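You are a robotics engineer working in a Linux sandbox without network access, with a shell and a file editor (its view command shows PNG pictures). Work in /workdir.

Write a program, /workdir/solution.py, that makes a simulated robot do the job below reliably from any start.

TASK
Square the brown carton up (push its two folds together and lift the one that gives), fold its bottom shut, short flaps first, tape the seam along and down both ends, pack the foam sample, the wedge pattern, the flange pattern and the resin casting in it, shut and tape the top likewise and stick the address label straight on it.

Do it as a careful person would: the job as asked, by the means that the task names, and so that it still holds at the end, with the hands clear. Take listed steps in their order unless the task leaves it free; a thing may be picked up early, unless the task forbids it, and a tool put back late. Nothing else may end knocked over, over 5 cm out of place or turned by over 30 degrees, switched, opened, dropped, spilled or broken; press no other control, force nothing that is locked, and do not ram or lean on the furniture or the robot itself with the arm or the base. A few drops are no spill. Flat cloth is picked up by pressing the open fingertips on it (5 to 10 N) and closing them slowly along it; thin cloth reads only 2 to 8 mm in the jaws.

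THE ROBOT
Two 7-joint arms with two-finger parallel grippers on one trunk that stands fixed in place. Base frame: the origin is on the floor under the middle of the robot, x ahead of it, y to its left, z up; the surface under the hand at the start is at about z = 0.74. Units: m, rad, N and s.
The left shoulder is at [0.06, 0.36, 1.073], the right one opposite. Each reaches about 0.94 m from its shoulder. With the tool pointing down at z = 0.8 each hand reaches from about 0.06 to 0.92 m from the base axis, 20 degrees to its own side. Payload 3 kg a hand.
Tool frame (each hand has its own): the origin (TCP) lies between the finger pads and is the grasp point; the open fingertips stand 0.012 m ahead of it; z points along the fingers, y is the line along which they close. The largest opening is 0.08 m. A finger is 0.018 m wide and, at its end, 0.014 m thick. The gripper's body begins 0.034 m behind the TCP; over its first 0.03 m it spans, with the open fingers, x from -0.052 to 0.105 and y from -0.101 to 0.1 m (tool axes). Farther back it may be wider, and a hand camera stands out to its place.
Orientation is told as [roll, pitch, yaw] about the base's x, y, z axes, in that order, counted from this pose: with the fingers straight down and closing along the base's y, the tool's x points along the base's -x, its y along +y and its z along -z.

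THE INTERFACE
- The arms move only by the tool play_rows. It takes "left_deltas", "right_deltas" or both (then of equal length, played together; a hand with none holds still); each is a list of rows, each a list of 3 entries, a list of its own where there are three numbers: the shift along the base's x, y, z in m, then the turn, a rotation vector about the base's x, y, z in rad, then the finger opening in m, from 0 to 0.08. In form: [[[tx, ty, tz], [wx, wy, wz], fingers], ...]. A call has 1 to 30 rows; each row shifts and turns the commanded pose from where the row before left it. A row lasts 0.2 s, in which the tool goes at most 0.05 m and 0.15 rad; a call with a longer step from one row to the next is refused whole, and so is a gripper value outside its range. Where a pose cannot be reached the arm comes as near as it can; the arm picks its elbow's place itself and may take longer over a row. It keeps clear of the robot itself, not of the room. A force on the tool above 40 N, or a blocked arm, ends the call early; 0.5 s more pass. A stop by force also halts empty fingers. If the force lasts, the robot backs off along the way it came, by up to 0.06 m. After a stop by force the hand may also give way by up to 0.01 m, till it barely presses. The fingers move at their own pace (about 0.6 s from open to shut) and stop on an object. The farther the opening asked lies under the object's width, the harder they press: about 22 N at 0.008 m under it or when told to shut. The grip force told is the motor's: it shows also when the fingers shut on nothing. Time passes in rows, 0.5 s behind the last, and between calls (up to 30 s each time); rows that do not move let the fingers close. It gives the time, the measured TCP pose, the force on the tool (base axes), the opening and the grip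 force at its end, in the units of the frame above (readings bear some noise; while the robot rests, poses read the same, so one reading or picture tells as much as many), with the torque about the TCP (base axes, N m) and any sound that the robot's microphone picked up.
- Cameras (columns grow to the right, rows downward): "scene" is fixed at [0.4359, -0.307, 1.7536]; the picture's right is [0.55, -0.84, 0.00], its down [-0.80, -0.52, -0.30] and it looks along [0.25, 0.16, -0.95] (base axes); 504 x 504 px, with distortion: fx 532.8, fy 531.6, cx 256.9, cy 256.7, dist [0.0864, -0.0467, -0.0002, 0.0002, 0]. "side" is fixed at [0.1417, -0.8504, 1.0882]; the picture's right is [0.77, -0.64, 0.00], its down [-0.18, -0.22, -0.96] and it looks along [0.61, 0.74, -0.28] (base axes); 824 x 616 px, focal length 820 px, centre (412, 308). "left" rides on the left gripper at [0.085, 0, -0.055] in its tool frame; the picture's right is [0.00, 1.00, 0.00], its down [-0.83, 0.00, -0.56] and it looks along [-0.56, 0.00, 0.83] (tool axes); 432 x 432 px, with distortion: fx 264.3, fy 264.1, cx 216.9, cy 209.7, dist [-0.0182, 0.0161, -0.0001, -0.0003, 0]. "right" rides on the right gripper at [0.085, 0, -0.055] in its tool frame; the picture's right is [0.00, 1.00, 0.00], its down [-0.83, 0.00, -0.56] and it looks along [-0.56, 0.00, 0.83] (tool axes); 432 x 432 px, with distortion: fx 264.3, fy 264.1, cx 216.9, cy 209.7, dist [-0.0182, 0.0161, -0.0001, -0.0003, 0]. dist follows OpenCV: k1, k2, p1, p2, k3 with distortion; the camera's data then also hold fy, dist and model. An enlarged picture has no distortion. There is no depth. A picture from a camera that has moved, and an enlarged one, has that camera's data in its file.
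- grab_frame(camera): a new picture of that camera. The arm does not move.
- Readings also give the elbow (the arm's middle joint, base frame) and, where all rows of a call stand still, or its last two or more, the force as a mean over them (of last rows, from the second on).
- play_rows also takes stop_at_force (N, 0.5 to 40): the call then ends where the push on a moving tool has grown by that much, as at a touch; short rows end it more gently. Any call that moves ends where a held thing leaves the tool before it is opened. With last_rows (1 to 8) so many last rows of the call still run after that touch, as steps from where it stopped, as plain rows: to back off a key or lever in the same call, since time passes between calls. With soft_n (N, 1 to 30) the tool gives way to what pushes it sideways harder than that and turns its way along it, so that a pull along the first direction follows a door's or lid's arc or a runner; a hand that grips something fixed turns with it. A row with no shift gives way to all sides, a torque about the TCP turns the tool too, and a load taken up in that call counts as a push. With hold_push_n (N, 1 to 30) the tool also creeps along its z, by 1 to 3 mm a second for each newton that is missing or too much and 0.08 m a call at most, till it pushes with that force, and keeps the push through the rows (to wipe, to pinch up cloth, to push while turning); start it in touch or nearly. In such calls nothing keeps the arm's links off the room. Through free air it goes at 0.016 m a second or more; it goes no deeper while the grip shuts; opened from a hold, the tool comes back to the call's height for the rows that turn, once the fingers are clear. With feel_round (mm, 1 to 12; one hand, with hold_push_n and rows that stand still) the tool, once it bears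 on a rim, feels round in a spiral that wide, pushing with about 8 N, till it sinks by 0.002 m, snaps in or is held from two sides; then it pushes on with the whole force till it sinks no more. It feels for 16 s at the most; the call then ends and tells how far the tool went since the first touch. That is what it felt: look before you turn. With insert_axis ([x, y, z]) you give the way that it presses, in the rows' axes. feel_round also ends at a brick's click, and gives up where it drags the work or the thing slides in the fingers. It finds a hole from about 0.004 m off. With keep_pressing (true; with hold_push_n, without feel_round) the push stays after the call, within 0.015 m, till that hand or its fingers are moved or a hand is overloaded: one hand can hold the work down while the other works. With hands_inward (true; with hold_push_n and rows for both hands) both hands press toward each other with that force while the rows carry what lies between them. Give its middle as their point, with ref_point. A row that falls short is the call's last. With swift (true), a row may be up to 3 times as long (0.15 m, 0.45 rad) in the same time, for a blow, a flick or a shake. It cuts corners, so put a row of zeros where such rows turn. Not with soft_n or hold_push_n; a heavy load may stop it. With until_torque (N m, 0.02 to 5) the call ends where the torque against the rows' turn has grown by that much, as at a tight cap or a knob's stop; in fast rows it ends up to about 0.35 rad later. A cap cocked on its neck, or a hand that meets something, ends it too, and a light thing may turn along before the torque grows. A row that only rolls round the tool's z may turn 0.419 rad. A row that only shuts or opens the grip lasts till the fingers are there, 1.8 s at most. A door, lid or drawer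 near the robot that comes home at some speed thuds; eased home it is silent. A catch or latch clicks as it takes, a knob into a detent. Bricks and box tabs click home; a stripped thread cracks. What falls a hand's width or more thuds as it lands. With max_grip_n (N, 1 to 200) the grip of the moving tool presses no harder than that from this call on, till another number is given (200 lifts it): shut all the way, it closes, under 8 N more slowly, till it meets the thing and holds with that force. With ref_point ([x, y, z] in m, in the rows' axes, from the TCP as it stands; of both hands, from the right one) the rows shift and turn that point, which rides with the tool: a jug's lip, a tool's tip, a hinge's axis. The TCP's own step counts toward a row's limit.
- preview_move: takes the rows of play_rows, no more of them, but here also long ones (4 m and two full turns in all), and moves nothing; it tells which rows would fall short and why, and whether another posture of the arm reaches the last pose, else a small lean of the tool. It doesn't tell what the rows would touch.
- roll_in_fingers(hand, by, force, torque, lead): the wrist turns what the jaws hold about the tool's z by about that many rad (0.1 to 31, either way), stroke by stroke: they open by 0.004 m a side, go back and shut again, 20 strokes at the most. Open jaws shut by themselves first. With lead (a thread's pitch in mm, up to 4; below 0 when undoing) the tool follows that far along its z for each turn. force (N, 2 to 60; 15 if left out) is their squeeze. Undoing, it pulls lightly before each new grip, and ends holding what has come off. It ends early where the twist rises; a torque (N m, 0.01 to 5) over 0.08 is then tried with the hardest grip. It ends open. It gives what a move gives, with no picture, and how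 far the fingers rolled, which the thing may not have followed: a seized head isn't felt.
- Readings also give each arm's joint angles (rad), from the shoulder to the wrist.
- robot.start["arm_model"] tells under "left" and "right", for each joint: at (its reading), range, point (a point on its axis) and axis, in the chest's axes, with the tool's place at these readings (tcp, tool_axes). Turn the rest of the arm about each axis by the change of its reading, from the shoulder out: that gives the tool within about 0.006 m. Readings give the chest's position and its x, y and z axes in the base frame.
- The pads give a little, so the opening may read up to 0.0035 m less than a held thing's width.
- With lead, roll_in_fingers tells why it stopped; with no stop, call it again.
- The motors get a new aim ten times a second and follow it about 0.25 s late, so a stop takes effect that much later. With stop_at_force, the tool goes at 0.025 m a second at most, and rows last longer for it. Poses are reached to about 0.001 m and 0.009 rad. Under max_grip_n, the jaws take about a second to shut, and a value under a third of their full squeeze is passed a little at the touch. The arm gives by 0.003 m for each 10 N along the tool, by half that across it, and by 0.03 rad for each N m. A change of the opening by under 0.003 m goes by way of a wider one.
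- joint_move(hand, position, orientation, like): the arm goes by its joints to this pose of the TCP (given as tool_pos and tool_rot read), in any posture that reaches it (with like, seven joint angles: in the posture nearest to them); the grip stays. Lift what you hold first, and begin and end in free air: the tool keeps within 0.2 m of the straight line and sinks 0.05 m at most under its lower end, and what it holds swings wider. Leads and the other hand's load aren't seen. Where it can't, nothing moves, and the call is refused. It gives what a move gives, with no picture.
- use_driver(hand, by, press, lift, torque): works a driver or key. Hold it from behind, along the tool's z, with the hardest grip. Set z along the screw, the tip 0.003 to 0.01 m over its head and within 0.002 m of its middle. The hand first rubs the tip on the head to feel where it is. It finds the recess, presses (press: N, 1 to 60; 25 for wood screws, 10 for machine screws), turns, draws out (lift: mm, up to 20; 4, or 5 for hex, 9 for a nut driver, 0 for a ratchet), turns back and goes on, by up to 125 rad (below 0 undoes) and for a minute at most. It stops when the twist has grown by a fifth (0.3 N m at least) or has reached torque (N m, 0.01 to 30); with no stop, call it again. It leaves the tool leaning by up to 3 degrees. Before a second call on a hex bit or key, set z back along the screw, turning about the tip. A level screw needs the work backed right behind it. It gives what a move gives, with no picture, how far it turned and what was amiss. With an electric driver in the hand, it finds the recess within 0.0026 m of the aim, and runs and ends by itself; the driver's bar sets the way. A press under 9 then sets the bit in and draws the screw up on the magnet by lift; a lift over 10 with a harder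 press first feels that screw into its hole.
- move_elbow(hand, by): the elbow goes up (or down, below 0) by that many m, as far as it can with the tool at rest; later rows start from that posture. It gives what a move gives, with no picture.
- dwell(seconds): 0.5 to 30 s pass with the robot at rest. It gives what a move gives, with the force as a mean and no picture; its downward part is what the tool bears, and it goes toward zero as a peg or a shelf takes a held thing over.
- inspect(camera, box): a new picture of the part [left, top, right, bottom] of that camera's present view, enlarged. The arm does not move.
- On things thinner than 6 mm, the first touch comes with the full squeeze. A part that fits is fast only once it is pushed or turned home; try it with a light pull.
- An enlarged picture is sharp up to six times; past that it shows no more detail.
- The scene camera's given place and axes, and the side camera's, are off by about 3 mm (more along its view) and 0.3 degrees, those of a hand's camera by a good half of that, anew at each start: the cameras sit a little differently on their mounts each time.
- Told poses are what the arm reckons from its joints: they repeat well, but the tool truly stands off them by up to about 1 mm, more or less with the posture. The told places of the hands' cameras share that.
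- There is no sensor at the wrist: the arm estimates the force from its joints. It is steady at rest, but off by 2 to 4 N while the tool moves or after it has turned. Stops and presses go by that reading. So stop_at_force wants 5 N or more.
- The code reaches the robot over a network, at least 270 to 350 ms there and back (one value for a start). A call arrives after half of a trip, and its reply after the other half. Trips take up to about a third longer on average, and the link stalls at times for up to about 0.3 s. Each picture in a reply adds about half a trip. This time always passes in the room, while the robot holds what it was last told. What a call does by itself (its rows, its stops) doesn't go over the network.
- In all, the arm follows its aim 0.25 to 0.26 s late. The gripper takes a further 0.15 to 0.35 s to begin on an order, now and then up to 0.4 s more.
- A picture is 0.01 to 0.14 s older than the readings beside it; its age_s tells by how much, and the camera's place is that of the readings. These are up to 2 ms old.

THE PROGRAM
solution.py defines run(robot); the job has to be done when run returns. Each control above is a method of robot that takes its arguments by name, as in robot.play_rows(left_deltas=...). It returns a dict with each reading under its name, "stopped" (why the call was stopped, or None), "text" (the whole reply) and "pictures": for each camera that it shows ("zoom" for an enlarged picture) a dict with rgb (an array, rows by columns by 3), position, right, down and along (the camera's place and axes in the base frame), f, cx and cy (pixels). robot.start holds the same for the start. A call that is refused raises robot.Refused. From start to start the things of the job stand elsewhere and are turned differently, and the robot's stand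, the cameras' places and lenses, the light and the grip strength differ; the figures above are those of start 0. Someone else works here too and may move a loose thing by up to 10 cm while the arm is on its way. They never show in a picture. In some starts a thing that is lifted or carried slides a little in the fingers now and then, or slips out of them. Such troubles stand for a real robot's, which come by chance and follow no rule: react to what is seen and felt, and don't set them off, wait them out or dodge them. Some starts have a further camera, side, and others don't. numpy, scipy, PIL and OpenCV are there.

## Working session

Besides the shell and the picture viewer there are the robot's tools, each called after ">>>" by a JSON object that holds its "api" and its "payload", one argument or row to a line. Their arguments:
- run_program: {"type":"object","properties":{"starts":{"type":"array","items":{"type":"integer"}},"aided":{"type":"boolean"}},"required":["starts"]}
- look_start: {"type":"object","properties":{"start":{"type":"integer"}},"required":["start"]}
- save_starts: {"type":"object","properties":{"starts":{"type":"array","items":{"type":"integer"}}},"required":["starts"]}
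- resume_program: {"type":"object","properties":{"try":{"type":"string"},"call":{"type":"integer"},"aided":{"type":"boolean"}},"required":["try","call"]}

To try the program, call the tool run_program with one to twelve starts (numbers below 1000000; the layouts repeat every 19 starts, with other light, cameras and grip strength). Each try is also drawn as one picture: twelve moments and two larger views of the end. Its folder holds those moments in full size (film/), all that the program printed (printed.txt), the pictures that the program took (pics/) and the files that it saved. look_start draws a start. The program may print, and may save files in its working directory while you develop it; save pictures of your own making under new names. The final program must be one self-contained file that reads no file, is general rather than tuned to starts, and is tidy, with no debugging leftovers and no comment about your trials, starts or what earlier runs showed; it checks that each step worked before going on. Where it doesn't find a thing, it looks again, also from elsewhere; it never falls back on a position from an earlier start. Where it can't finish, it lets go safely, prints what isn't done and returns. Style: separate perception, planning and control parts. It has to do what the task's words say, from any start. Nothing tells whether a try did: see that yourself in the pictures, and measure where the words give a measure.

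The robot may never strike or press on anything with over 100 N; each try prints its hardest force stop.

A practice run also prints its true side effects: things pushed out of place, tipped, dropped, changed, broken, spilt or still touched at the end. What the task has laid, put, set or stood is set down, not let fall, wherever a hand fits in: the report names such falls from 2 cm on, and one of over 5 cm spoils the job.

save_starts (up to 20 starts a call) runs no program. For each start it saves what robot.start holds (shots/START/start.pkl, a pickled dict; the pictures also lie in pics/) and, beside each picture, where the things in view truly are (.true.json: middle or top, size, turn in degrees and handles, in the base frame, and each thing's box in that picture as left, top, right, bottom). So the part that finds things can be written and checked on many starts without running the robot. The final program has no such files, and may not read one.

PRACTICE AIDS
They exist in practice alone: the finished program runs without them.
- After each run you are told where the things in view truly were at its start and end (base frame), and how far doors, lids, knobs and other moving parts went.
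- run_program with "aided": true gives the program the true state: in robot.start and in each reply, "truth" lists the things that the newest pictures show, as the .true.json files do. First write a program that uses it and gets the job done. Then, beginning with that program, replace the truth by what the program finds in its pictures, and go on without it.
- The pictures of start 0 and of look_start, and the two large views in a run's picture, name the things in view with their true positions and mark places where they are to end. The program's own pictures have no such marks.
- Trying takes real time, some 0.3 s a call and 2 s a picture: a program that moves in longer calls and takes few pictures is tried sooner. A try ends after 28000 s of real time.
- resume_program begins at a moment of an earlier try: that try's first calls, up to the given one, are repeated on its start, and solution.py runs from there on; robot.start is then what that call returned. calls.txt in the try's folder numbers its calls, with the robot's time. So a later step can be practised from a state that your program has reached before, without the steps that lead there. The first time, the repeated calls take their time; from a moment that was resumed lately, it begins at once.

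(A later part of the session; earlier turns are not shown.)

```bash
cd /workdir; cat src/3b_layout.py src/4_control.py
```

```text
# ======================================================================
# Planning: places and grasps that keep clear of the other things
# ======================================================================

def skin(parts, spacing=0.012):
    """Points on the bounding blocks of the parts."""
    clouds = []
    for part in parts:
        lo, hi = part.min(0), part.max(0)
        grid = np.stack(np.meshgrid(*[np.linspace(a, b, int((b - a) / spacing) + 2)
                                      for a, b in zip(lo, hi)]), -1).reshape(-1, 3)
        clouds.append(grid[((grid == lo) | (grid == hi)).any(1)])
    return np.vstack(clouds)


@functools.lru_cache(maxsize=None)
def hand_skin(opening=0.05):
    return skin(hand_parts(opening))


def underside(*clouds):
    """The lowest point over each square centimetre."""
    points = np.vstack(clouds)
    points = points[np.argsort(points[:, 2])]
    cells = np.round(points[:, :2] / 0.01).astype(int) @ (1000, 1)
    return points[np.unique(cells, return_index=True)[1]]


def swept(stroke):
    return underside(*[pose.carry(hand_skin()) for pair in stroke for pose in pair if pose])


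def clearance(points, boxes):
    return min(box.gap(points) for box in boxes)


def board_boxes(table):
    """The instruction board, which leans back, as a flight of steps."""
    if table.board is None:
        return []
    steps = on_board(*[(0, up) for up in np.arange(0, BOARD_HEIGHT + 0.01, 0.03)])
    return [Box(table.board, vec(low[0], -BOARD_HALF_WIDTH, -1), vec(steps[-1, 0] + 0.02, BOARD_HALF_WIDTH, high[2]))
            for low, high in zip(steps, steps[1:])]


def carton_box(place, flare=0.045):
    """The standing carton, with its long flaps bent outward by so much."""
    return [Box(place, vec(-END, -SIDE - flare, -1), vec(END, SIDE + flare, SHUT + STILTS))]


FLAT_SKIN = skin([np.vstack(lying_carton(2))])
GUN_SKIN = skin(GUN_PARTS + [GUN_ROLL * (1, -1, 1)], 0.02)       # on either side


def roomiest(places, cloud, boxes, liked):
    """The place nearest to the liked one at which the cloud keeps clear."""
    def worth(place):
        return (min(clearance(place.to_base(cloud), boxes), 0.02) - 0.08 * place.distance(liked)
                - 0.0002 * abs(place.yaw - liked.yaw))
    return max(places, key=worth)


def places_within(xs, ys, yaws, least_x):
    """Places on a grid, none nearer than least_x."""
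    return [Place(x, y, yaw) for x in sorted({max(x, least_x) for x in np.arange(*xs, 0.015)})
            for y in np.arange(*ys, 0.015) for yaw in yaws]


class Layout(NamedTuple):
    """Where the carton is squared, turned over and worked on, and the room that this takes."""
    squaring: Place
    turning: Place
    work: Place
    cramped: bool                # the hands have no room to begin or end a turn at the work place
    room: np.ndarray


def work_yaw(place):
    """The right wrist can hold the tape gun only at some angle to the line from its shoulder."""
    return min(-107, bearing(place.origin - SHOULDERS["right"]) - 131)


def plan_layout(table, boxes):
    stand, lay, upright = map(carrying_strokes, (STAND_UP, LAY_DOWN, SET_UPRIGHT))
    lying = skin([block((-END, -STILTS, 0), (END, STILTS, 0.01))])
    nominal = Place(0.58, -0.12, -107)

    squaring_room = underside(FLAT_SKIN, swept(sum(squaring_strokes(), [])),
                              swept(sum(stand, [])) + X * 0.03)
    turning_room = underside(lying, swept(sum(lay + upright, [])))
    clamping_room = swept(stand[2] + lay[0])
    early_room = underside(lying * (1, SIDE / STILTS, 1),
                           swept(sum(carrying_strokes(SHIFT), []) + flaring_stroke()
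                                 + long_flap_stroke(nominal, STILTS, 0, 0)))
    late_room = swept(short_flap_stroke(SHUT, 120) + long_flap_stroke(nominal, SHUT, -34, -28)
                      + sum(taping_strokes(2 * SHUT, gun_hold()), []))

    squaring = roomiest(places_within((0.485, 0.65), (-0.30, -0.18), (-85, -92, -99), table.front + 0.1),
                        squaring_room, boxes, Place(0.6, -0.24, -92))
    turning = roomiest(places_within((0.485, 0.61), (-0.315, -0.16), (-97,), table.front + 0.095),
                       turning_room, boxes, Place(0.57, -0.21, -97))
    options = [place._replace(yaw=work_yaw(place))
               for place in places_within((0.565, 0.611), (-0.135, -0.1), (0,), table.front + 0.095)]
    work = roomiest([place for place in options if far_flap_lean(place, SHUT, -28) < 0.55] or options,
                    underside(early_room, late_room), boxes, nominal)
    cramped = clearance(work.to_base(clamping_room), boxes) < 0.012
    room = underside(squaring.to_base(squaring_room), turning.to_base(turning_room),
                     work.to_base(early_room if cramped else np.vstack([early_room, clamping_room])))
    return Layout(squaring, turning, work, cramped, room)


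def plan_drag(start, goal, boxes):
    """Base frame: where the next drag toward the goal ends, and its stroke."""
    turn = wrap(goal.yaw - start.yaw)
    shares = np.ceil(abs(turn) / 50 + 1e-6)
    yaw = wrap(start.yaw + turn / shares)
    middle = goal.to_base(X * FLAT_MIDDLE) - heading(yaw) * FLAT_MIDDLE
    shifts = (0,) if shares == 1 else (0, -0.03, 0.03)
    ends = [Place(middle[0] + dx, middle[1] + dy, yaw) for dx in shifts for dy in shifts]

    def on_the_way(end):
        way = [start.toward(end, share).to_base(FLAT_SKIN) for share in np.linspace(0.2, 1, 5)]
        return min(clearance(np.vstack(way), boxes), 0.01)

    def worth(end, radius, skew):
        stroke = drag_stroke(start, end, radius, skew)
        stretched = max(stretch(hand, pose) for pair in stroke for hand, pose in zip(HANDS, pair))
        return (on_the_way(end) + min(clearance(swept(stroke[::3]), boxes), 0.01) - max(stretched - REACH, 0)
                + 0.02 * radius - 0.00005 * abs(skew))

    ends = sorted(ends, key=on_the_way, reverse=True)[:4]
    best = max(itertools.product(ends, (0.165, 0.14, 0.115), (0, 20, -20)), key=lambda option: worth(*option))
    return best[0], drag_stroke(start, *best)


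def plan_labelling(table, boxes, label, work):
    """A place for the shut carton that leaves the left hand room to take the label."""
    picking = swept(sum(label_pick_stroke(label), []))
    cloud = swept([pressing_on_top(2 * SHUT)] + labelling_stroke(label_hold()))

    def leaves_room(place):
        return Box(place, vec(-END, -SIDE, -1), vec(END, SIDE, 2 * SHUT)).gap(picking) > 0.02

    if leaves_room(work):
        return work
    options = places_within((0.5, 0.61), (-0.33, -0.14), (-100,), table.front + 0.1)
    return roomiest(list(filter(leaves_room, options)) or options, cloud, boxes, work)


class Grasp(NamedTuple):
    hand: str
    pose: Pose                   # in the item's frame
    held: Pose                   # the same once the item has settled between the pads
    room: float


def hand_room(hand, pose, boxes):
    """The clearance of a hand that comes down to this pose; below all else if it is out of reach."""
    if not (reachable(hand, pose) and reachable(hand, pose.up(0.2))):
        return -1.0
    return clearance(pose.carry(hand_skin(pose.grip)), boxes)


def plan_grasp(item, place, boxes, hands, leans, rolls=(0,), shifts=(0,)):
    """The grasp from above with the most room; plain ones and earlier hands are preferred."""
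    options = []
    for hand, lean, roll, shift, margin in itertools.product(hands, leans, rolls, shifts, (0.024, 0.014)):
        for turn in range(0, 360, 30 if item.round else 180):
            held = Pose(vec(item.grip_at + shift * item.slack, 0, item.grip_height(lean)),
                        tipped(heading(turn), lean, heading(turn)), min(item.width + margin, 0.08))
            pose = held._replace(p=held.p - Z * item.width / 3 * abs(sin(roll)),
                                 R=spin(heading(turn), roll) @ held.R)
            room = hand_room(hand, pose.at(place), boxes)
            yaw, middle = twist(hand, pose.at(place))
            liking = (min(room, 0.008) + 0.2 * margin - 0.002 * hands.index(hand) - 0.002 * abs(shift)
                      - 0.0001 * abs(lean) - 0.0004 * abs(roll)
                      - 1e-5 * abs(yaw - middle + 90 * SIDES[hand]))
            options.append((liking, Grasp(hand, pose, held, room)))
    return max(options, key=lambda option: option[0])[1]


def gun_grasp(gun):
    return Pose(gun.origin, gun.axes, 0.05).holding(gun_hold())


def gun_room(gun, boxes):
    return hand_room("right", gun_grasp(gun), boxes)


def hoisting_room(gun, boxes, turns=(180, 0)):
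    """The clearance and spare reach for hoisting the gun, with the hand at the best of these turns."""
    def room(pose):
        spare = REACH + 0.006 - stretch("right", pose)
        return min(clearance(pose.carry(hand_skin()), boxes), spare) if wrist_allows("right", pose) else -1.0

    return max(min(map(room, gun_hoist(gun, turn)[::10])) for turn in turns)


def plan_gun_shift(gun, home, boxes, room):
    """Base frame: poses that slide the gun by its handle toward its home, to where room(place, boxes) is enough."""
    handle = Item("red", [GUN_HANDLE], 0.0, 0.045)
    grasp = plan_grasp(handle, gun, boxes, ("right",), (0, 18, -18, 34, -34), (0, 12, -12, 22, -22), (0, 1, -1))
    ends = [gun.moved(dx, dy, turn) for dx in (-0.08, -0.04, 0, 0.04) for dy in (-0.08, -0.04, 0, 0.04)
            for turn in (0, 20, -20, 40, -40)]

    def worth(end):
        return (min(room(end, boxes), hand_room("right", grasp.held.at(end), boxes),
                    clearance(end.to_base(GUN_SKIN), boxes), 0.02)
                - 0.03 * end.distance(home) - 0.00005 * abs(wrap(end.yaw - home.yaw)))

    end, start = max(ends, key=worth), grasp.pose.at(gun)
    return end, [start.up(0.15), start.up(0.04), start.slow(5), start.jaws(0.0).slow(5),
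                 *[grasp.held.at(gun.toward(end, share)).jaws(0.0) for share in np.linspace(0.1, 1, 10)],
                 grasp.held.at(end).slow(4), grasp.held.at(end).up(0.15).slow(5)]


def plan_gun_flip(gun, table, boxes):
    """Base frame: poses that hoist the gun and lay it down on its other side, and where it then lies."""
    turn = 180 if hoisting_room(gun, boxes, (180,)) >= 0.006 else 0
    nose = gun.to_base(GUN_ROLLER)
    ends = [Place(*(vec(x, y, 0) - 0.1 * heading(yaw))[:2], yaw) for x in table.front + vec(0.1, 0.15, 0.2, 0.25)
            for y in (-0.48, -0.54, -0.6, -0.66) for yaw in range(-180, 180, 30)]

    def worth(end):
        body = end.to_base(GUN_SKIN)
        return (min(hoisting_room(end, boxes, (180 - turn,)), gun_room(end, boxes), clearance(body, boxes),
                    0.3 * (body[:, 0].min() - table.front), 0.02)
                - 0.03 * np.linalg.norm(end.to_base(GUN_ROLLER) - nose))

    end = max(ends, key=worth)
    up, down = gun_hoist(gun, turn), gun_hoist(end, 180 - turn)[::-1]
    start, last = up[0].jaws(0.05), down[-1].jaws(0.05)
    return end, [start.up(0.2), start.up(0.04), start.slow(5), up[0].slow(7), *up[1:],
                 down[0].slow(20), down[0].slow(3), down[1].slow(3), *down[2:],
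                 down[-1].slow(2), last.slow(4), last.up(0.2).slow(6)]


def plan_gun_tipping(gun, side):
    """Base frame: poses in which the fingertips tip the gun off its edge, onto its plate."""
    def poses(turn):
        start = Pose(gun_on_edge(side).carry(GUN_ROLL).mean(0) + vec(0, -0.055 * side, 0.042), spin(Z, turn) @ DOWN, 0.0)
        end = start.shifted(vec(0, 0.07 * side, 0.005))
        return [pose.at(gun) for pose in (start.up(0.12), start.slow(5), end.slow(10), end.up(0.12))]

    return max(map(poses, (90, -90)), key=lambda way: wrist_allows("right", way[0]))


def plan_pull(item, place, table, boxes):
    """Base frame: a hand, and poses in which it presses on a hemmed-in item and slides it into the open."""
    body = skin([np.vstack(item.parts)])

    def worth(end):
        way = np.vstack([place.toward(end, share).to_base(body) for share in (0.33, 0.67, 1)])
        return (min(plan_grasp(item, end, boxes, ("left",), (0, 12)).room, 0.012) - 0.05 * end.distance(place)
                + 3 * min(clearance(way, boxes), 0.003, way[:, 0].min() - table.front))

    def liking(option):
        hand, pose = option
        return (min(*(hand_room(hand, pose.at(spot), boxes) for spot in (place, end)), 0.012)
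                - 0.005 * pose.R[2, 2] - 0.002 * HANDS.index(hand))

    end = max((place.moved(*distance * heading(way)[:2]) for distance in (0.03, 0.05, 0.08)
               for way in range(0, 360, 30)), key=worth)
    top = vec(item.grip_at, 0, item.hi[2] - 0.002)
    hand, pose = max(((hand, fingertip(top, tipped(heading(turn), lean, heading(turn)), 0.0))
                      for hand in HANDS for lean in (5, 20, 35) for turn in range(0, 360, 30)), key=liking)
    start, last = pose.at(place), pose.at(end)
    return hand, [start.up(0.15), start.up(0.04), start.up(0.008).slow(3), start.slow(3), last.slow(8),
                  last.up(0.01).slow(2), last.up(0.12)]


def plan_parking(item, place, grasp, lean, table, boxes, later=(), room=None):
    """A free spot out of the room, from which the left hand can take the item once the later obstacles stand."""
    leftmost = table.left - 0.045 if grasp.hand == "left" else 0.17
    spots = [Place(x, y, yaw) for x in np.arange(table.front + 0.05, 0.82, 0.02)
             for y in np.arange(-0.06, leftmost, 0.02) for yaw in range(0, 360, 45)]
    spots.sort(key=lambda spot: spot.distance(place) + 0.0002 * abs(wrap(spot.yaw - place.yaw)))
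    body = skin([np.vstack(item.parts)])
    for gap in (0.045, 0.03, 0.015):
        for spot in spots:
            if (clearance(spot.to_base(body), [*boxes, *later]) > gap
                    and spot.to_base(body)[:, 0].min() > table.front + 0.005
                    and (room is None or Box.about(spot, item.parts).gap(room) > 0.02)
                    and hand_room(grasp.hand, grasp.held.at(spot), boxes) > 0.005
                    and plan_grasp(item, spot, [*boxes, *later], ("left",), (lean,)).room > 0.005):
                return spot
    return None


# ======================================================================
# Control: the arms
# ======================================================================

ROW_SHIFT, ROW_TURN = 0.04, 0.14
SHORTFALLS = 8                   # small ones that a stroke may have


class Arms:
    """Plays strokes, and keeps track of where each hand has been told to be."""

    def __init__(self, robot):
        self.robot = robot
        self.reply = robot.start
        self.sounds = []
        self.aim = {hand: self.pose(hand).jaws(float(np.clip(self.opening(hand), 0, 0.08)))
                    for hand in HANDS}

    def pose(self, hand):
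        turn = Rotation.from_euler("xyz", self.reply[f"{hand}_tool_rot"]).as_matrix()
        return Pose(np.array(self.reply[f"{hand}_tool_pos"], float), turn @ DOWN)

    def opening(self, hand):
        return self.reply[f"{hand}_gripper_width"]

    def holds(self, hand):
        """Whether the fingers grip something thicker than card."""
        return self.opening(hand) > 0.012 and self.reply[f"{hand}_grip_force"] > 3

    def off_aim(self, hand, goal, distance=0.01):
        pose = self.pose(hand)
        return (np.linalg.norm(pose.p - goal.p) > distance
                or np.linalg.norm(rotation_vector(pose.R @ goal.R.T)) > 6 * distance)

    def trim(self, hand):
        """Count further moves from where the hand really is."""
        self.aim[hand] = self.pose(hand).jaws(self.aim[hand].grip)

    @staticmethod
    def turning(hand, start, goal):
        """Orientations on the way as a function of the share, going round the side the wrist allows."""
        if max(start.R[2, 2], goal.R[2, 2]) > -0.4:
            turn = rotation_vector(goal.R @ start.R.T)
            return lambda share: Rotation.from_rotvec(turn * share).as_matrix() @ start.R
        yaws = [twist(hand, pose)[0] for pose in (start, goal)]
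        leans = [rotation_vector(spin(Z, -yaw) @ pose.R @ DOWN) for yaw, pose in zip(yaws, (start, goal))]
        return lambda share: (spin(Z, yaws[0] + share * (yaws[1] - yaws[0]))
                              @ Rotation.from_rotvec(leans[0] + share * (leans[1] - leans[0])).as_matrix() @ DOWN)

    def divided(self, stroke):
        """The stroke with a pose for each moving hand in each row."""
        now = {hand: self.aim[hand] for index, hand in enumerate(HANDS) if any(pair[index] for pair in stroke)}
        rows = []
        for pair in stroke:
            goals = {hand: pair[HANDS.index(hand)] or now[hand] for hand in now}
            ways = {hand: self.turning(hand, now[hand], goal) for hand, goal in goals.items()}
            count = max(max(goal.rows, np.linalg.norm(goal.p - now[hand].p) / ROW_SHIFT,
                            *(np.linalg.norm(rotation_vector(ways[hand](s + 0.01) @ ways[hand](s).T))
                              * 100 / ROW_TURN for s in (0, 0.5, 0.99))) for hand, goal in goals.items())
            for share in np.linspace(0, 1, int(np.ceil(count - 1e-6)) + 1)[1:]:
                rows.append({hand: Pose(now[hand].p + share * (goal.p - now[hand].p), ways[hand](share),
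                                        float(now[hand].grip if goal.grip is None else goal.grip))
                             for hand, goal in goals.items()})
            now = rows[-1]
        return rows

    def deltas(self, rows):
        deltas = {}
        for hand in rows[0]:
            poses = [self.aim[hand]] + [row[hand] for row in rows]
            deltas[f"{hand}_deltas"] = [[(b.p - a.p).tolist(), rotation_vector(b.R @ a.R.T).tolist(), b.grip]
                                        for a, b in zip(poses, poses[1:])]
        return deltas

    def can_play(self, stroke):
        """Whether the arms reach the poses of a short stroke from their present posture."""
        rows = self.divided([tuple(pose and pose.slow(1) for pose in pair) for pair in stroke])
        return "short by" not in self.robot.preview_move(**self.deltas(rows[:30]))["text"]

    def send(self, rows, **options):
        """Play up to 30 rows, and give the number of those that were begun."""
        self.reply = self.robot.play_rows(**self.deltas(rows), **options)
        for line in re.findall(r"heard:(.*)", self.reply["text"]):
            self.sounds += re.findall(r"\w+", line)
        ended = re.search(r"(?:stopped in|arm can:) row (\d+)", f"{self.reply['stopped']} {self.reply['text']}")
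        count = min(int(ended.group(1)), len(rows)) if ended else len(rows)
        self.aim.update(rows[count - 1])
        return count

    def play(self, stroke, **options):
        """Play a stroke in the base frame; raise Trouble if it is stopped or falls well short."""
        rows, self.sounds = self.divided(stroke), []
        for _ in range(len(rows) // 30 + SHORTFALLS):
            rows = rows[self.send(rows[:30], **options):]
            short = re.findall(r"(left|right) hand out of reach", self.reply["text"])
            astray = any(self.off_aim(hand, self.aim[hand], 0.02) for hand in short)
            for hand in HANDS if self.reply["stopped"] else short:
                self.trim(hand)
                if self.reply[f"{hand}_grip_force"] < 3 and self.opening(hand) > self.aim[hand].grip + 0.004:
                    self.aim[hand] = self.aim[hand].jaws(min(self.opening(hand), 0.08))
            if self.reply["stopped"] or astray:
                break
            if not rows:
                return
            rows = self.divided([tuple(map(row.get, HANDS)) for row in rows])
        raise Trouble(self.reply["stopped"] or "a pose is out of reach")

    def move(self, hand, *poses):
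        self.play(alone(hand, *poses))

    def try_play(self, stroke, **options):
        try:
            self.play(stroke, **options)
        except Trouble:
            return False
        return True

    def feel(self, hand, *poses):
        """Move slowly through the poses, but no farther than to a touch."""
        try:
            self.play(alone(hand, *poses), stop_at_force=8)
        except Trouble as trouble:
            if "changed by" not in str(trouble):
                raise

    def travel(self, pair):
        """Go through free air, rising early, and end with elbow and wrist in a plain posture."""
        halfway = tuple(goal and Pose(self.aim[hand].p + (goal.p - self.aim[hand].p)
                                      * (0.35, 0.35, 0.8 if goal.p[2] > self.aim[hand].p[2] else 0.1),
                                      self.turning(hand, self.aim[hand], goal)(0.3))
                        for hand, goal in zip(HANDS, pair))
        self.try_play([halfway, pair])
        for hand, goal in zip(HANDS, pair):
            joints = self.reply[f"{hand}_joint angles"]
            if goal and (self.off_aim(hand, goal) or abs(joints[2]) > 0.9 or abs(joints[4]) > 0.9):
                self.reposture(hand, goal)

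    def reposture(self, hand, goal, like=None):
        """Go to the goal by the joints, in a posture like the given or else the plain one."""
        azimuth = bearing(goal.p - SHOULDERS[hand])
        turns = np.radians([-azimuth, twist(hand, goal)[0] - azimuth]) * SIDES[hand]
        try:
            self.reply = self.robot.joint_move(
                hand=hand, position=goal.p.tolist(), like=like or [turns[0], 0.0, 0.0, 2.1, 0.0, 1.0, turns[1]],
                orientation=Rotation.from_matrix(goal.R @ DOWN).as_euler("xyz").tolist())
        except self.robot.Refused:
            pass
        self.trim(hand)
        if self.off_aim(hand, goal):
            raise Trouble(f"the {hand} hand can't get into place")

    def raise_elbow(self, hand):
        self.reply = self.robot.move_elbow(hand=hand, by=0.15)

    def back_off(self):
        """Take both hands off whatever they touch, up and apart."""
        low = [hand for hand in HANDS if self.aim[hand].p[2] < 1.12]
        for hand in low:
            pose = self.aim[hand]
            away = Z if pose.R[2, 2] < -0.85 else unit(0.5 * Z - pose.R[:, 2])
            self.try_play(alone(hand, pose.shifted(0.03 * away).slow(4)))
        for hand in low:
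            pose = self.aim[hand]
            inward = unit((SHOULDERS[hand] - pose.p) * (1, 1, 0)) * 0.04 * (stretch(hand, pose) > 0.62)
            rise = max(1.07 - pose.p[2], 0.06)
            self.try_play(alone(hand, pose.up(0.6 * rise).slow(8), pose.up(rise).shifted(inward).slow(4)))
        for hand in HANDS:
            crowding = 0.3 - (self.aim["left"].p[1] - self.aim["right"].p[1])
            if crowding > 0:
                self.try_play(alone(hand, self.aim[hand].shifted(Y * SIDES[hand] * min(crowding, 0.15))))

    def picture(self, hand):
        reply = self.robot.grab_frame(camera=hand)
        return reply["pictures"][hand]
```

```bash
cd /workdir; sed -n 1,340p src/5_job.py
```

```text
# ======================================================================
# The job
# ======================================================================

ATTEMPTS = 6
WHOLE_TABLE = (0.3, 1.0, -0.62, 0.36)
GUN_AREA = (0.3, 1.0, -0.95, 0.0)
SHORT_FOLDED, ALL_FOLDED = (68, 68, 0, 0), (88, 88, 45, 45)
FLARED = (0, 0, -31, -24)
LIGHT_GRIP, FULL_GRIP = 12, 200  # in newtons; in the light one the tape gun can swing


class Job:
    """The steps.  Each begins by looking at how things stand, so that it can be tried again."""

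    def __init__(self, robot):
        self.arms = Arms(robot)
        self.white = {}
        self.table = self.layout = self.carton = self.label = self.gun = self.gun_home = None
        self.items = {}              # name: shape and place of what is still on the table
        self.carried = None          # hand and pose at which the item in it was taken
        self.stowed = set()          # items that have been carried to the carton
        self.handle = None           # the gun's handle as seen when it was taken
        self.laid_down = self.has_label = False
        self.lift = 0.11             # at which items are carried

    def steps(self):
        packing = [(f"pack the {stowing.name}", lambda stowing=stowing: self.pack(stowing))
                   for stowing in PACKING]
        return [("find the things", self.survey),
                ("make room for the carton", self.make_room),
                ("square the carton up", self.square_up),
                ("stand the carton bottom up", self.stand_up),
                ("fold the bottom shut", lambda: self.fold_flaps(STILTS)),
                ("tape the bottom", lambda: self.tape(STILTS)),
                ("turn the carton upright", self.turn_upright),
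                ("open the top wide", self.flare),
                *packing,
                ("fold the top shut", lambda: self.fold_flaps(SHUT)),
                ("tape the top", lambda: self.tape(SHUT)),
                ("stick the label on", self.stick_label),
                ("press the label down and check it", self.check_label)]

    def run(self):
        steps = self.steps()
        while steps and self.attempt(*steps[0]):
            steps.pop(0)
        print("Not done: " + "; ".join(name for name, _ in steps) if steps else "All done.")

    def attempt(self, name, step):
        for _ in range(ATTEMPTS):
            try:
                step()
                return True
            except (Trouble, self.arms.robot.Refused) as trouble:
                print(f"Could not {name}: {trouble}")
                self.let_go()
        return False

    def let_go(self):
        """Take the hands clear and put down what they hold."""
        try:
            self.arms.back_off()
            if self.handle is not None and self.arms.holds("right"):
                self.arms.travel((survey_poses(0.55)[0], None))
                self.return_gun()
            if self.carried and self.arms.holds(self.carried[0]):
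                self.put_down(*self.carried)
        except (Trouble, self.arms.robot.Refused) as trouble:
            print(f"Could not let go as planned: {trouble}")
            self.arms.back_off()
        if not self.arms.holds("right"):
            self.handle = None
        self.carried = None

    def let_fingers_open(self):
        """Free the right hand from something that rests on the table."""
        self.arms.move("right", self.arms.aim["right"].jaws(0.06).slow(4))
        self.arms.back_off()

    # ---- Looking ----

    def look(self, *hands):
        views = []
        for hand in hands or HANDS:
            view = View(self.arms.picture(hand), self.white.get(hand))
            for other in HANDS:
                parts = hand_parts(self.arms.opening(other))[:4 if other == hand else None]
                view.hide([self.arms.pose(other).carry(part) for part in parts])
            self.white[hand] = view.white
            self.arms.trim(hand)
            views.append(view)
        return views

    def look_over_table(self):
        views = []
        for x in (0.56, 0.76):
            self.arms.travel(survey_poses(x))
            views += self.look()
        return views

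    def survey(self):
        self.white = {}
        views = self.look_over_table()
        carton = find_flat_carton(views, (*WHOLE_TABLE[:3], 0.1))
        gun = find_gun(views, GUN_AREA)
        self.label = find_label(views, (0.5, 1.05, -0.3, 0.35))
        items = {name: find_item(views, item, area=WHOLE_TABLE) for name, item in ITEMS.items()}
        things = {"carton": carton, "tape gun": gun, "label": self.label, **items}
        if not all(things.values()):
            raise Trouble("can't see the " + ", ".join(name for name in things if not things[name]))
        self.carton = carton.place
        self.gun = self.gun_home = gun.place
        self.items = {name: (ITEMS[name], found.place) for name, found in items.items()}
        self.table = find_table(views, placed(lying_carton(2))(self.carton)
                                + placed(GUN_PARTS)(self.gun)
                                + [place.to_base(part) for item, place in self.items.values()
                                   for part in item.parts])
        self.layout = plan_layout(self.table, self.fixtures())

    def fixtures(self):
        return (board_boxes(self.table) + [Box.about(self.label, [part]) for part in (FEEDER, LABEL + Z * FEEDER_HEIGHT)]
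                + [Box.about(self.gun, [part]) for part in GUN_PARTS])

    def obstacles(self, but=None):
        return self.fixtures() + [Box.about(place, item.parts)
                                  for name, (item, place) in self.items.items() if name != but]

    def see_carton(self, height, *stages):
        """Look at the carton from both ends; a stage is a shape and its likely states.

        Gives the index of the stage that fits best, its state and the views.
        """
        for area in (None, around(self.carton, 0.16)):
            poses = carton_view_poses(self.carton, height)
            poses = poses[0].jaws(0.0 if self.has_label else 0.08), poses[1]
            self.arms.travel(raised(poses, 0.05) if area else poses)
            views = self.look()
            yaws = np.arange(-45, 46, 9) + self.carton.yaw
            finds = [locate(views, "card", shape, states, self.carton, area, yaws) for shape, states in stages]
            best = max(filter(None, finds), key=lambda found: found.score, default=None)
            if best and (area or best.score > 0.7):
                self.carton = best.place
                return [found is best for found in finds].index(True), best.state, views
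        raise Trouble("can't make out the carton")

    def follow_carton(self, views, shape, states):
        """Check in passing that the carton is where it was, and allow for a small shift."""
        found = locate(views, "card", shape, states, self.carton, least=0.5)
        if found is None:
            raise Trouble("the carton has been moved")
        if not found.place.near(self.carton, 0.009, 2.5):
            self.carton = found.place

    def see_flaps(self, middle, *states):
        """The folds of the standing carton's upper flaps; it is first brought to the work place if need be."""
        work = self.layout.work
        stages = [(lambda folds: standing_carton(middle, folds), states)]
        if middle == STILTS:
            stages.append(rigid(standing_carton(STILTS, OPEN, 70)))
        for moves_left in (2, 1, 0):
            skewed, flaps, _ = self.see_carton(middle + 0.02, *stages)
            if not skewed and (self.carton.near(work, 0.022, 7) or not moves_left):
                return flaps
            if skewed or middle == STILTS and min(flaps[2:]) <= 25:
                self.carry(SHIFT, work, work)
            elif min(flaps[2:]) <= 25 < max(flaps[2:]):
                return flaps
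            else:
                if not self.arms.try_play(sliding_stroke(self.carton, work, middle, flaps)):
                    self.let_fingers_open()
                self.carton = work
        raise Trouble("the carton doesn't stay square")

    def seek_item(self, name):
        """Look for an item round its last place, and then all over the table."""
        place = self.items[name][1]
        x, y = np.clip(place.x, 0.5, 0.72), np.clip(place.y, 0.0, 0.25)
        self.arms.travel((looking(vec(x, y, TABLE), -10, 75, 0.42).jaws(0.08), None))
        for views in (lambda: self.look("left"), self.look_over_table):
            seen = views()
            finds = [(find_item(seen, item, area=WHOLE_TABLE), item) for item in ITEMS[name].postures()]
            finds = [(found.score + 0.08 * (item is ITEMS[name]), item, found.place)
                     for found, item in finds if found]
            if finds:
                self.items[name] = max(finds, key=lambda find: find[0])[1:]
                return
        raise Trouble(f"can't see the {name}")

    # ---- Moving items ----

    def pick(self, name, plan):
        """Take an item up with the grasp that plan(item, place) gives; None if it gives none.

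        Where it is hidden from close by, a second look from afar has to make sure of its place.
        """
        sure = False
        for _ in range(ATTEMPTS):
            item, place = self.items[name]
            grasp = plan(item, place)
            if grasp is None:
                return None
            hand, pose = grasp.hand, grasp.pose.at(place)
            self.arms.move(hand, pose.up(self.lift + 0.02), pose.up(0.065))
            found = find_item(self.look(hand), item, place)
            if found and found.place.near(place, 0.015, 15):
                self.items[name], pose = (item, found.place), grasp.pose.at(found.place)
            elif not sure:
                self.arms.move(hand, pose.up(self.lift))
                self.make_way(hand)
                self.seek_item(name)
                sure = self.items[name][0] is item and self.items[name][1].distance(place) < 0.008
                continue
            sure = False
            self.arms.move(hand, pose.up(0.035).slow(2), pose.slow(4), pose.jaws(0.0).slow(5))
            if item.fits(self.arms.opening(hand)):
                self.carried = hand, pose
                self.arms.move(hand, pose.jaws(0.0).up(0.03).slow(3), pose.jaws(0.0).up(self.lift))
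                if self.arms.holds(hand):
                    return grasp
            self.carried = None
            self.arms.move(hand, self.arms.aim[hand].jaws(pose.grip).slow(3), pose.up(self.lift))
        raise Trouble(f"can't get hold of the {name}")

    def make_way(self, hand):
        if hand == "right":
            self.arms.travel((None, survey_poses(0.56)[1]))

    def put_down(self, hand, pose):
        """Lower what the hand holds at this pose until it bears, and let go."""
        held = pose.jaws(0.0)
        self.arms.move(hand, held.up(self.lift), held.up(0.05), held.up(0.025).slow(3))
        self.arms.feel(hand, held.up(-0.001))
        self.carried = None
        self.arms.move(hand, self.arms.aim[hand].jaws(pose.grip).slow(4), pose.up(0.04).slow(2), pose.up(self.lift))
        self.make_way(hand)

    def park(self, name, beside, room=None):
        """Move an item to where it is out of the room and can be packed from, or else a stage nearer."""
        lean = next(stowing.lean for stowing in PACKING if stowing.name == name)
        later = carton_box(self.layout.work)
        boxes = self.obstacles(name) + beside
        spots, rooms = [], []

        def plan(item, place):
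            grasp = plan_grasp(item, place, boxes, HANDS, (0, 12, -12, 24, -24, -34), (0, 14, -14), (0, 1, -1))
            rooms.append(grasp.room)
            if grasp.room < -0.002:
                return None
            spot = plan_parking(item, place, grasp, lean, self.table, boxes, later, room)
            if grasp.hand == "right":
                spot = spot or plan_parking(item, place, grasp, 0, self.table, boxes)
                self.arms.travel((LEFT_ASIDE, None))
            spots.append(spot)
            return spot and grasp

        grasp = self.pick(name, plan)
        if grasp:
            self.put_down(grasp.hand, grasp.held.at(spots[-1]))
            self.items[name] = self.items[name][0], spots[-1]
        elif rooms[-1] < -0.002:
            self.pull(name, boxes)

    def pull(self, name, boxes):
        self.seek_item(name)
        hand, poses = plan_pull(*self.items[name], self.table, boxes)
        if hand == "right":
            self.arms.travel((LEFT_ASIDE, None))
        self.arms.move(hand, *poses)
        self.make_way(hand)
        self.seek_item(name)

    def make_room(self):
        """Move the items that lie where the carton and the hands will be."""
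        drag = plan_drag(self.carton, self.layout.squaring, self.fixtures())[1]
        room = underside(self.layout.room, swept(drag[::3]))
        flat = [Box.about(self.carton, lying_carton(2))]
        leans = {stowing.name: stowing.lean for stowing in PACKING}
        for name in 3 * sorted(self.items, key=lambda name: -self.items[name][1].y):
            item, place = self.items[name]
            boxes = self.fixtures() + carton_box(self.layout.work)
            if (Box.about(place, item.parts).gap(room) < 0.012
                    or plan_grasp(item, place, boxes, ("left",), (leans[name],)).room < 0.003):
                self.park(name, flat, room)

    # ---- The carton ----

    def see_lying_carton(self):
        """The angle to which the lying carton is opened."""
        return self.see_carton(0.04, (lying_shape, [(2,), (20,), (45,), (68,)]))[1][0]

    def still_there(self, angle):
        return shows_carton(self.look(), self.carton, lying_carton(angle))

    def square_up(self):
        goal = self.layout.squaring
        ways = itertools.cycle(((0.0045, 0.0065), (0.006, 0.01), (0.0035, 0.008)))
        for _ in range(9):
            angle = self.see_lying_carton()
            if angle > 55:
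                return
            if angle < 35 and not self.carton.near(goal, 0.012, 4):
                end, stroke = plan_drag(self.carton, goal, self.obstacles())
                self.arms.play(stroke[:1])
                if self.still_there(angle):
                    self.arms.play(stroke[1:])
                    self.carton = end
                continue
            hover, lift, bend = (at(self.carton, stroke) for stroke in
                                 squaring_strokes(angle if angle > 6 else 2, *next(ways)))
            self.arms.play(hover)
            if self.still_there(angle) and not self.arms.try_play(lift + bend):
                self.arms.back_off()
        raise Trouble("it doesn't stay open")

    def carry(self, turn, pivot, end):
        self.arms.play(carrying_stroke(turn, self.carton, pivot, end))
        self.carton = end

    def stand_up(self):
        """The hands square the carton as they clamp it, and it stays so while it stands."""
        work = self.layout.work
        standing = (lambda state: standing_carton(STILTS, OPEN, state[0]), [(90,), (70,)])
        for _ in range(4):
            stage, state, _ = self.see_carton(0.1, standing, (lying_shape, [(68,), (85,)]))
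            if stage == 1:
                self.carton = Place(*self.carton.to_base(X * cos(state[0]) * WIDTH / 2)[:2], self.carton.yaw)
                pivot = Place(*self.layout.squaring.to_base(X * 0.03)[:2], self.layout.squaring.yaw)
                self.carry(STAND_UP, pivot, pivot if self.layout.cramped else work)
            elif abs(state[0] - 90) > 4 or not self.carton.near(work, 0.022, 7):
                self.carry(SHIFT, work, work)
            else:
                return
        raise Trouble("it doesn't stand square")

    def fold_flaps(self, middle):
        begun = OPEN if middle == STILTS else FLARED
        states = [begun, SHORT_FOLDED[:2] + begun[2:], ALL_FOLDED[:3] + begun[3:], ALL_FOLDED]
```

```bash
cd /workdir; sed -n 341,660p src/5_job.py
```

```text
        flaps = self.see_flaps(middle, *states)
        if min(flaps[:2]) < 32 and max(flaps[2:]) < 15:
            self.arms.play(at(self.carton, short_flap_stroke(middle, 130 if middle == STILTS else 120)))
            flaps = self.see_flaps(middle, *states)
            if min(flaps[:2]) < 32:
                raise Trouble("a short flap is still up")
        if min(flaps[2:]) < 28:
            near, far = np.minimum(flaps[2:] - 3, (20, 0))
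            self.arms.play(at(self.carton, long_flap_stroke(self.carton, middle, near, far)))
            flaps = self.see_flaps(middle, *states)
        if min(flaps[2:]) < 28:
            raise Trouble("a long flap is still up")

    def turn_upright(self):
        """Bottom up and upright, the carton has the same outline, so it must be seen lying in between."""
        lying = rigid(lying_carton(90, CLOSED))
        for _ in range(4):
            standing = standing_carton(SHUT, OPEN) if self.laid_down else standing_carton(STILTS, CLOSED)
            if self.see_carton(0.1, rigid(standing), lying)[0] == 1:
                self.laid_down = True
                self.carry(SET_UPRIGHT, self.layout.turning, self.layout.turning)
            elif self.laid_down:
                return
            else:
                if self.layout.cramped:
                    self.bring_shut_carton(STILTS, self.layout.turning)
                self.carry(LAY_DOWN, self.layout.turning, self.layout.turning)
        raise Trouble("it doesn't turn over")

    def flare(self):
        flaps = self.see_flaps(SHUT, OPEN, FLARED)
        if max(flaps[2:]) > -12:
            self.arms.play(at(self.carton, flaring_stroke()))
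            flaps = self.see_flaps(SHUT, OPEN, FLARED)
        if max(flaps[2:]) > -12:
            raise Trouble("a long flap is still in the way")

    # ---- Taping ----

    def see_gun(self, boxes):
        """Look at the gun from over its last place, or else seek it all over the table."""
        above = gun_grasp(self.gun).shifted(-0.03 * heading(self.gun.yaw)).up(0.2).jaws(0.08)
        found, sides = None, (1, -1)
        if hand_room("right", above, boxes) > 0.02:
            self.arms.travel((None, above))
            found = find_gun(self.look("right"), around(self.gun, 0.13), sides)
        for _ in range(3):
            if found is None:
                self.arms.travel((None, looking(vec(0.62, -0.56, TABLE), 0, 72, 0.55).jaws(0.08)))
                views = self.look("right")
                found = find_gun(views, GUN_AREA, sides)
            if found is None:
                views += self.look_over_table()
                found = find_gun(views[1:], GUN_AREA, sides)
            if found:
                return found
            standing = find_gun_on_edge(views, GUN_AREA)
            if standing is None:
                break
            self.arms.move("right", *plan_gun_tipping(standing.place, standing.state))
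        raise Trouble("can't see the tape gun")

    def ready_gun(self):
        """See to it that the gun lies right side up, with room for the hand."""
        boxes = board_boxes(self.table) + carton_box(self.carton, 0.0)
        for _ in range(2 * ATTEMPTS):
            found = self.see_gun(boxes)
            expected, self.gun = found.place.near(self.gun, 0.03, 15), found.place
            room = gun_room if found.state > 0 else hoisting_room
            if not expected:
                continue
            if room(self.gun, boxes) < 0.006:
                self.gun, poses = plan_gun_shift(self.gun, self.gun_home, boxes, room)
            elif found.state < 0:
                self.gun, poses = plan_gun_flip(self.gun, self.table, boxes)
            else:
                return
            if not self.arms.try_play(alone("right", *poses), max_grip_n=LIGHT_GRIP):
                self.let_fingers_open()
            self.arms.play(alone("right", self.arms.aim["right"]), max_grip_n=FULL_GRIP)
        raise Trouble("can't get at the tape gun")

    def take_gun(self):
        for _ in range(ATTEMPTS):
            self.ready_gun()
            grasp = gun_grasp(self.gun)
            self.arms.move("right", grasp.shifted(-0.02 * heading(self.gun.yaw)).up(0.08).jaws(0.08))
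            if handle_at(self.look("right"), self.gun) < 0.3:
                continue
            self.arms.move("right", grasp.up(0.045).slow(2), grasp.slow(5), grasp.jaws(0.0).slow(5))
            if 0.016 < self.arms.opening("right") < 0.028:
                self.handle = handle_seen(self.look("right")[0], self.arms.pose("right"))
                if self.handle is not None:
                    self.arms.move("right", grasp.jaws(0.0).up(0.03).slow(4), grasp.jaws(0.0).up(0.1).slow(3))
                    if not self.gun.near(self.gun_home, 0.06, 30):
                        self.arms.move("right", grasp.jaws(0.0).up(0.28).slow(7), GUN_LEVEL.up(0.09).slow(12))
                    return
            self.arms.move("right", grasp.slow(3), grasp.up(0.1))
        raise Trouble("can't get hold of the tape gun")

    def gun_slip(self):
        """By how much the gun has turned and sunk in the fingers since it was taken."""
        seen = handle_seen(self.look("right")[0], self.arms.pose("right"), self.handle)
        if seen is None:
            raise Trouble("the tape gun is not in the hand")
        return (seen - self.handle)[:2]

    def return_gun(self):
        if self.arms.aim["right"].R[2, 2] > -0.9:
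            top = max(self.arms.aim["right"].p[2] - TABLE - 0.22, 2 * SHUT)
            way = gun_way(self.carton, min(top, STILTS + SHUT) + 0.03)
            self.arms.move("right", *way[::-1])
        rest = Pose(self.gun_home.origin, self.gun_home.axes)
        self.arms.move("right", rest.holding(gun_hold()).up(0.1).slow(14))
        slip, deeper = self.gun_slip()
        rest = rest.holding(gun_hold(slip, 0, deeper))
        self.arms.move("right", rest.up(0.04).slow(3), rest.up(0.015).slow(3))
        self.arms.feel("right", rest.up(-0.001))
        self.gun, self.handle = self.gun_home, None
        self.arms.move("right", self.arms.aim["right"].jaws(0.05).slow(4), rest.up(0.04).slow(2), rest.up(0.2))

    def lay_tape(self, top):
        way = gun_way(self.carton, top)
        self.arms.move("right", way[0].slow(14), *way[1:])
        slip, deeper = self.gun_slip()
        views = self.look("left")
        seen = gun_seen(views[0], self.arms.pose("right"), slip, deeper)
        along = seen[1] if seen is not None and abs(seen[1]) > 0.007 else 0.0
        if abs(slip) > 16 or deeper > 0.01 or abs(along) > 0.018:
            raise Trouble("the tape gun has slid in the fingers")
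        views[0].hide([self.arms.pose("right").carry(gun_hold().carry(part)) for part in GUN_PARTS], margin=6)
        self.follow_carton(views, lambda flaps: standing_carton(top - SHUT, flaps), [ALL_FOLDED, CLOSED])
        place = self.carton
        strokes, harder = (Taping(*(at(place, stroke) for stroke in
                                    taping_strokes(top, gun_hold(slip, along, deeper), extra)))
                           for extra in (0.0, 0.004))
        try:
            self.arms.play(strokes.hold_flaps)
            self.arms.play(strokes.anchor)
            if "rip" not in self.arms.sounds:
                strokes = harder
                self.arms.play(strokes.anchor)
            self.arms.play(strokes.onto_top)
            self.arms.play(strokes.along_top)
            self.arms.raise_elbow("left")
            self.arms.try_play(strokes.hold_carton)
            self.arms.play(strokes.down_end)
            self.lift_left_hand(top, strokes.let_carton_go)
            self.arms.play(strokes.cut + strokes.leave)
        except Trouble:
            self.lift_left_hand(top, strokes.let_carton_go)
            self.arms.try_play(alone("right", *gun_escape(place, top, self.arms.aim["right"])) + strokes.leave)
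            raise

    def lift_left_hand(self, top, stroke):
        pose = self.arms.aim["left"]
        if self.arms.off_aim("left", stroke[-1][0], 0.05):
            rise = max(TABLE + top + 0.13 - pose.p[2], 0.0)
            self.arms.try_play(alone("left", pose.up(rise / 6).slow(2), pose.up(rise)) + stroke)

    def see_shut_carton(self, middle):
        """Gives the views; the long flaps may stand up, but their angle is not measured."""
        stages = [rigid(standing_carton(middle, flaps)) for flaps in (CLOSED, ALL_FOLDED)]
        return self.see_carton(middle + 0.02, *stages)[2]

    def bring_shut_carton(self, middle, goal):
        if not self.carton.near(goal, 0.013, 4):
            self.arms.play(sliding_stroke(self.carton, goal, middle, CLOSED))
            self.carton = goal
            self.see_shut_carton(middle)

    def taped(self, middle):
        seam, left, right = tape_cover(self.see_shut_carton(middle), self.carton, middle + SHUT)
        return seam > 0.85 and min(left, right) > 0.026

    def tape(self, middle):
        if not self.taped(middle):
            self.bring_shut_carton(middle, self.layout.work)
            self.take_gun()
            self.lay_tape(middle + SHUT)
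            self.return_gun()
            if not self.taped(middle):
                raise Trouble("the tape is not on all the way")

    # ---- Packing ----

    def look_inside(self, item):
        """Look down into the carton, take its place anew, and give the item's span in it."""
        for _ in range(2):
            self.arms.travel(inside_view_poses(self.carton))
            views = self.look()
            found = locate(views, "card", lambda flaps: standing_carton(SHUT, flaps), [FLARED], self.carton)
            if found:
                self.carton = found.place
                return packed_span(views[0], self.carton, item)
            self.see_flaps(SHUT, FLARED)
        raise Trouble("can't see into the carton")

    def pack(self, stowing):
        name, self.lift = stowing.name, 0.21
        if name in self.stowed and self.look_inside(ITEMS[name]):
            del self.items[name]
            return
        self.arms.travel((None, inside_view_poses(self.carton)[1]))

        def plan(item, place):
            boxes = self.obstacles(name) + carton_box(self.carton)
            grasp = plan_grasp(item, place, boxes, ("left",), (stowing.lean,))
            return grasp if grasp.room > -0.003 else None

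        if not self.pick(name, plan):
            self.park(name, carton_box(self.carton))
            raise Trouble("there was no room to take it")
        self.stowed.add(name)
        self.stow(stowing, self.items[name][0])
        if not self.look_inside(ITEMS[name]):
            raise Trouble("it is not in the carton")
        del self.items[name]

    def stow(self, stowing, item):
        """Set the item in the left hand down in the carton, and push it aside for the next."""
        def hand(tilt, lean, height, x=None):
            return inside(tilt, lean, height, x).at(self.carton)

        lean = stowing.lean
        self.arms.move("left", hand(0, lean, 0.25), hand(0, lean, 0.15), hand(0, lean, 0.11).slow(3))
        self.arms.trim("left")
        for tilt in (stowing.tilt, stowing.tilt / 2, 0):
            low = FLOOR + item.hi[2] * cos(tilt) + item.hi[1] * abs(sin(tilt))
            self.arms.move("left", hand(0, lean, low + 0.055).slow(2), hand(tilt, lean, low + 0.042).slow(4))
            self.arms.feel("left", hand(tilt, lean, low))
            if self.arms.pose("left").p[2] < TABLE + low + 0.012 or tilt == 0:
                break
            self.arms.move("left", hand(tilt, lean, low + 0.045).slow(3))
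        self.carried = None
        released = self.arms.aim["left"].jaws(self.arms.opening("left") + 0.011)
        self.arms.move("left", released.slow(4), hand(tilt, lean, max(0.072, released.p[2] - TABLE + 0.02)).slow(3))
        if stowing.push and tilt == stowing.tilt:
            tilt, x, opening = stowing.push
            lean = 5
            self.arms.move("left", hand(tilt, lean, 0.068).jaws(0.0).slow(6), hand(tilt, lean, 0.06))
            self.arms.feel("left", hand(tilt, lean, 0.038))
            if self.arms.pose("left").p[2] < TABLE + 0.046:
                upright = hand(0, lean, 0.038, x)
                self.arms.move("left", upright.slow(5), *[upright.jaws(grip).slow(2) for grip
                                                         in np.arange(0.02, opening + 0.001, 0.02)],
                               upright.jaws(max(opening - 0.03, 0)).slow(2))
        self.arms.move("left", hand(0, lean, 0.095).slow(5), hand(0, lean, 0.25))

    # ---- The label ----

    def face_label(self):
        """Bring the left hand before the label, in a posture from which it reaches the label."""
        stroke = sum(label_pick_stroke(self.label), [])
        above = stroke[0][0].up(0.08)
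        self.arms.move("left", above)
        for like in LABEL_POSTURES:
            if self.arms.can_play(stroke):
                break
            self.arms.reposture("left", above, like)
        self.arms.play(stroke[:1])

    def take_label(self):
        for _ in range(ATTEMPTS):
            self.face_label()
            label = find_label(self.look("left"), around(self.label, 0.12))
            if label is None:
                self.label = find_label(self.look_over_table(), (0.5, 1.05, -0.3, 0.35)) or self.label
                continue
            moved, self.label = label.distance(self.label) > 0.015, label
            if not moved:
                there, away = label_pick_stroke(label)
                self.arms.play(there)
                self.has_label = True
                self.arms.play(away)
                return
        raise Trouble("can't see the label on its feeder")

    def stick_label(self):
        self.see_shut_carton(SHUT)
        if not self.has_label:
            self.bring_shut_carton(SHUT, plan_labelling(self.table, self.fixtures(), self.label, self.carton))
            self.take_label()
            self.see_shut_carton(SHUT)
        hold = label_hold()
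        watch = looking(self.carton.to_base(LABEL_SPOT + Z * 0.06), self.carton.yaw + 165, 50, 0.32)
        self.arms.play([(label_hover(hold, 0.08).at(self.carton), watch.jaws(0.08))])
        for height in (0.05, 0.03, 0.025):
            self.arms.move("left", label_hover(hold, height).at(self.carton).slow(4))
            views = self.look("right")
            hold = label_seen(views[0], self.arms.pose("left"))
            if hold is None:
                self.has_label = False
                raise Trouble("the label is not in the hand")
            views[0].hide([self.arms.pose("left").carry(hold.carry(LABEL))])
            self.follow_carton(views, *rigid(standing_carton(SHUT, CLOSED)))
        self.has_label = False
        if not self.arms.try_play(at(self.carton, labelling_stroke(hold))):
            self.arms.move("left", self.arms.aim["left"].jaws(0.012).slow(4))
            self.arms.back_off()

    def check_label(self):
        views = self.see_shut_carton(SHUT)
        label = find_stuck_label(views, self.carton, LABEL_SPOT)
        if label is None:
            self.arms.play(at(self.carton, pressing_stroke()))
            raise Trouble("the label doesn't lie flat on the top")
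        if abs(label[2]) > 6:
            print(f"The label is {abs(label[2]):.0f} degrees off straight.")


def run(robot):
    Job(robot).run()
```

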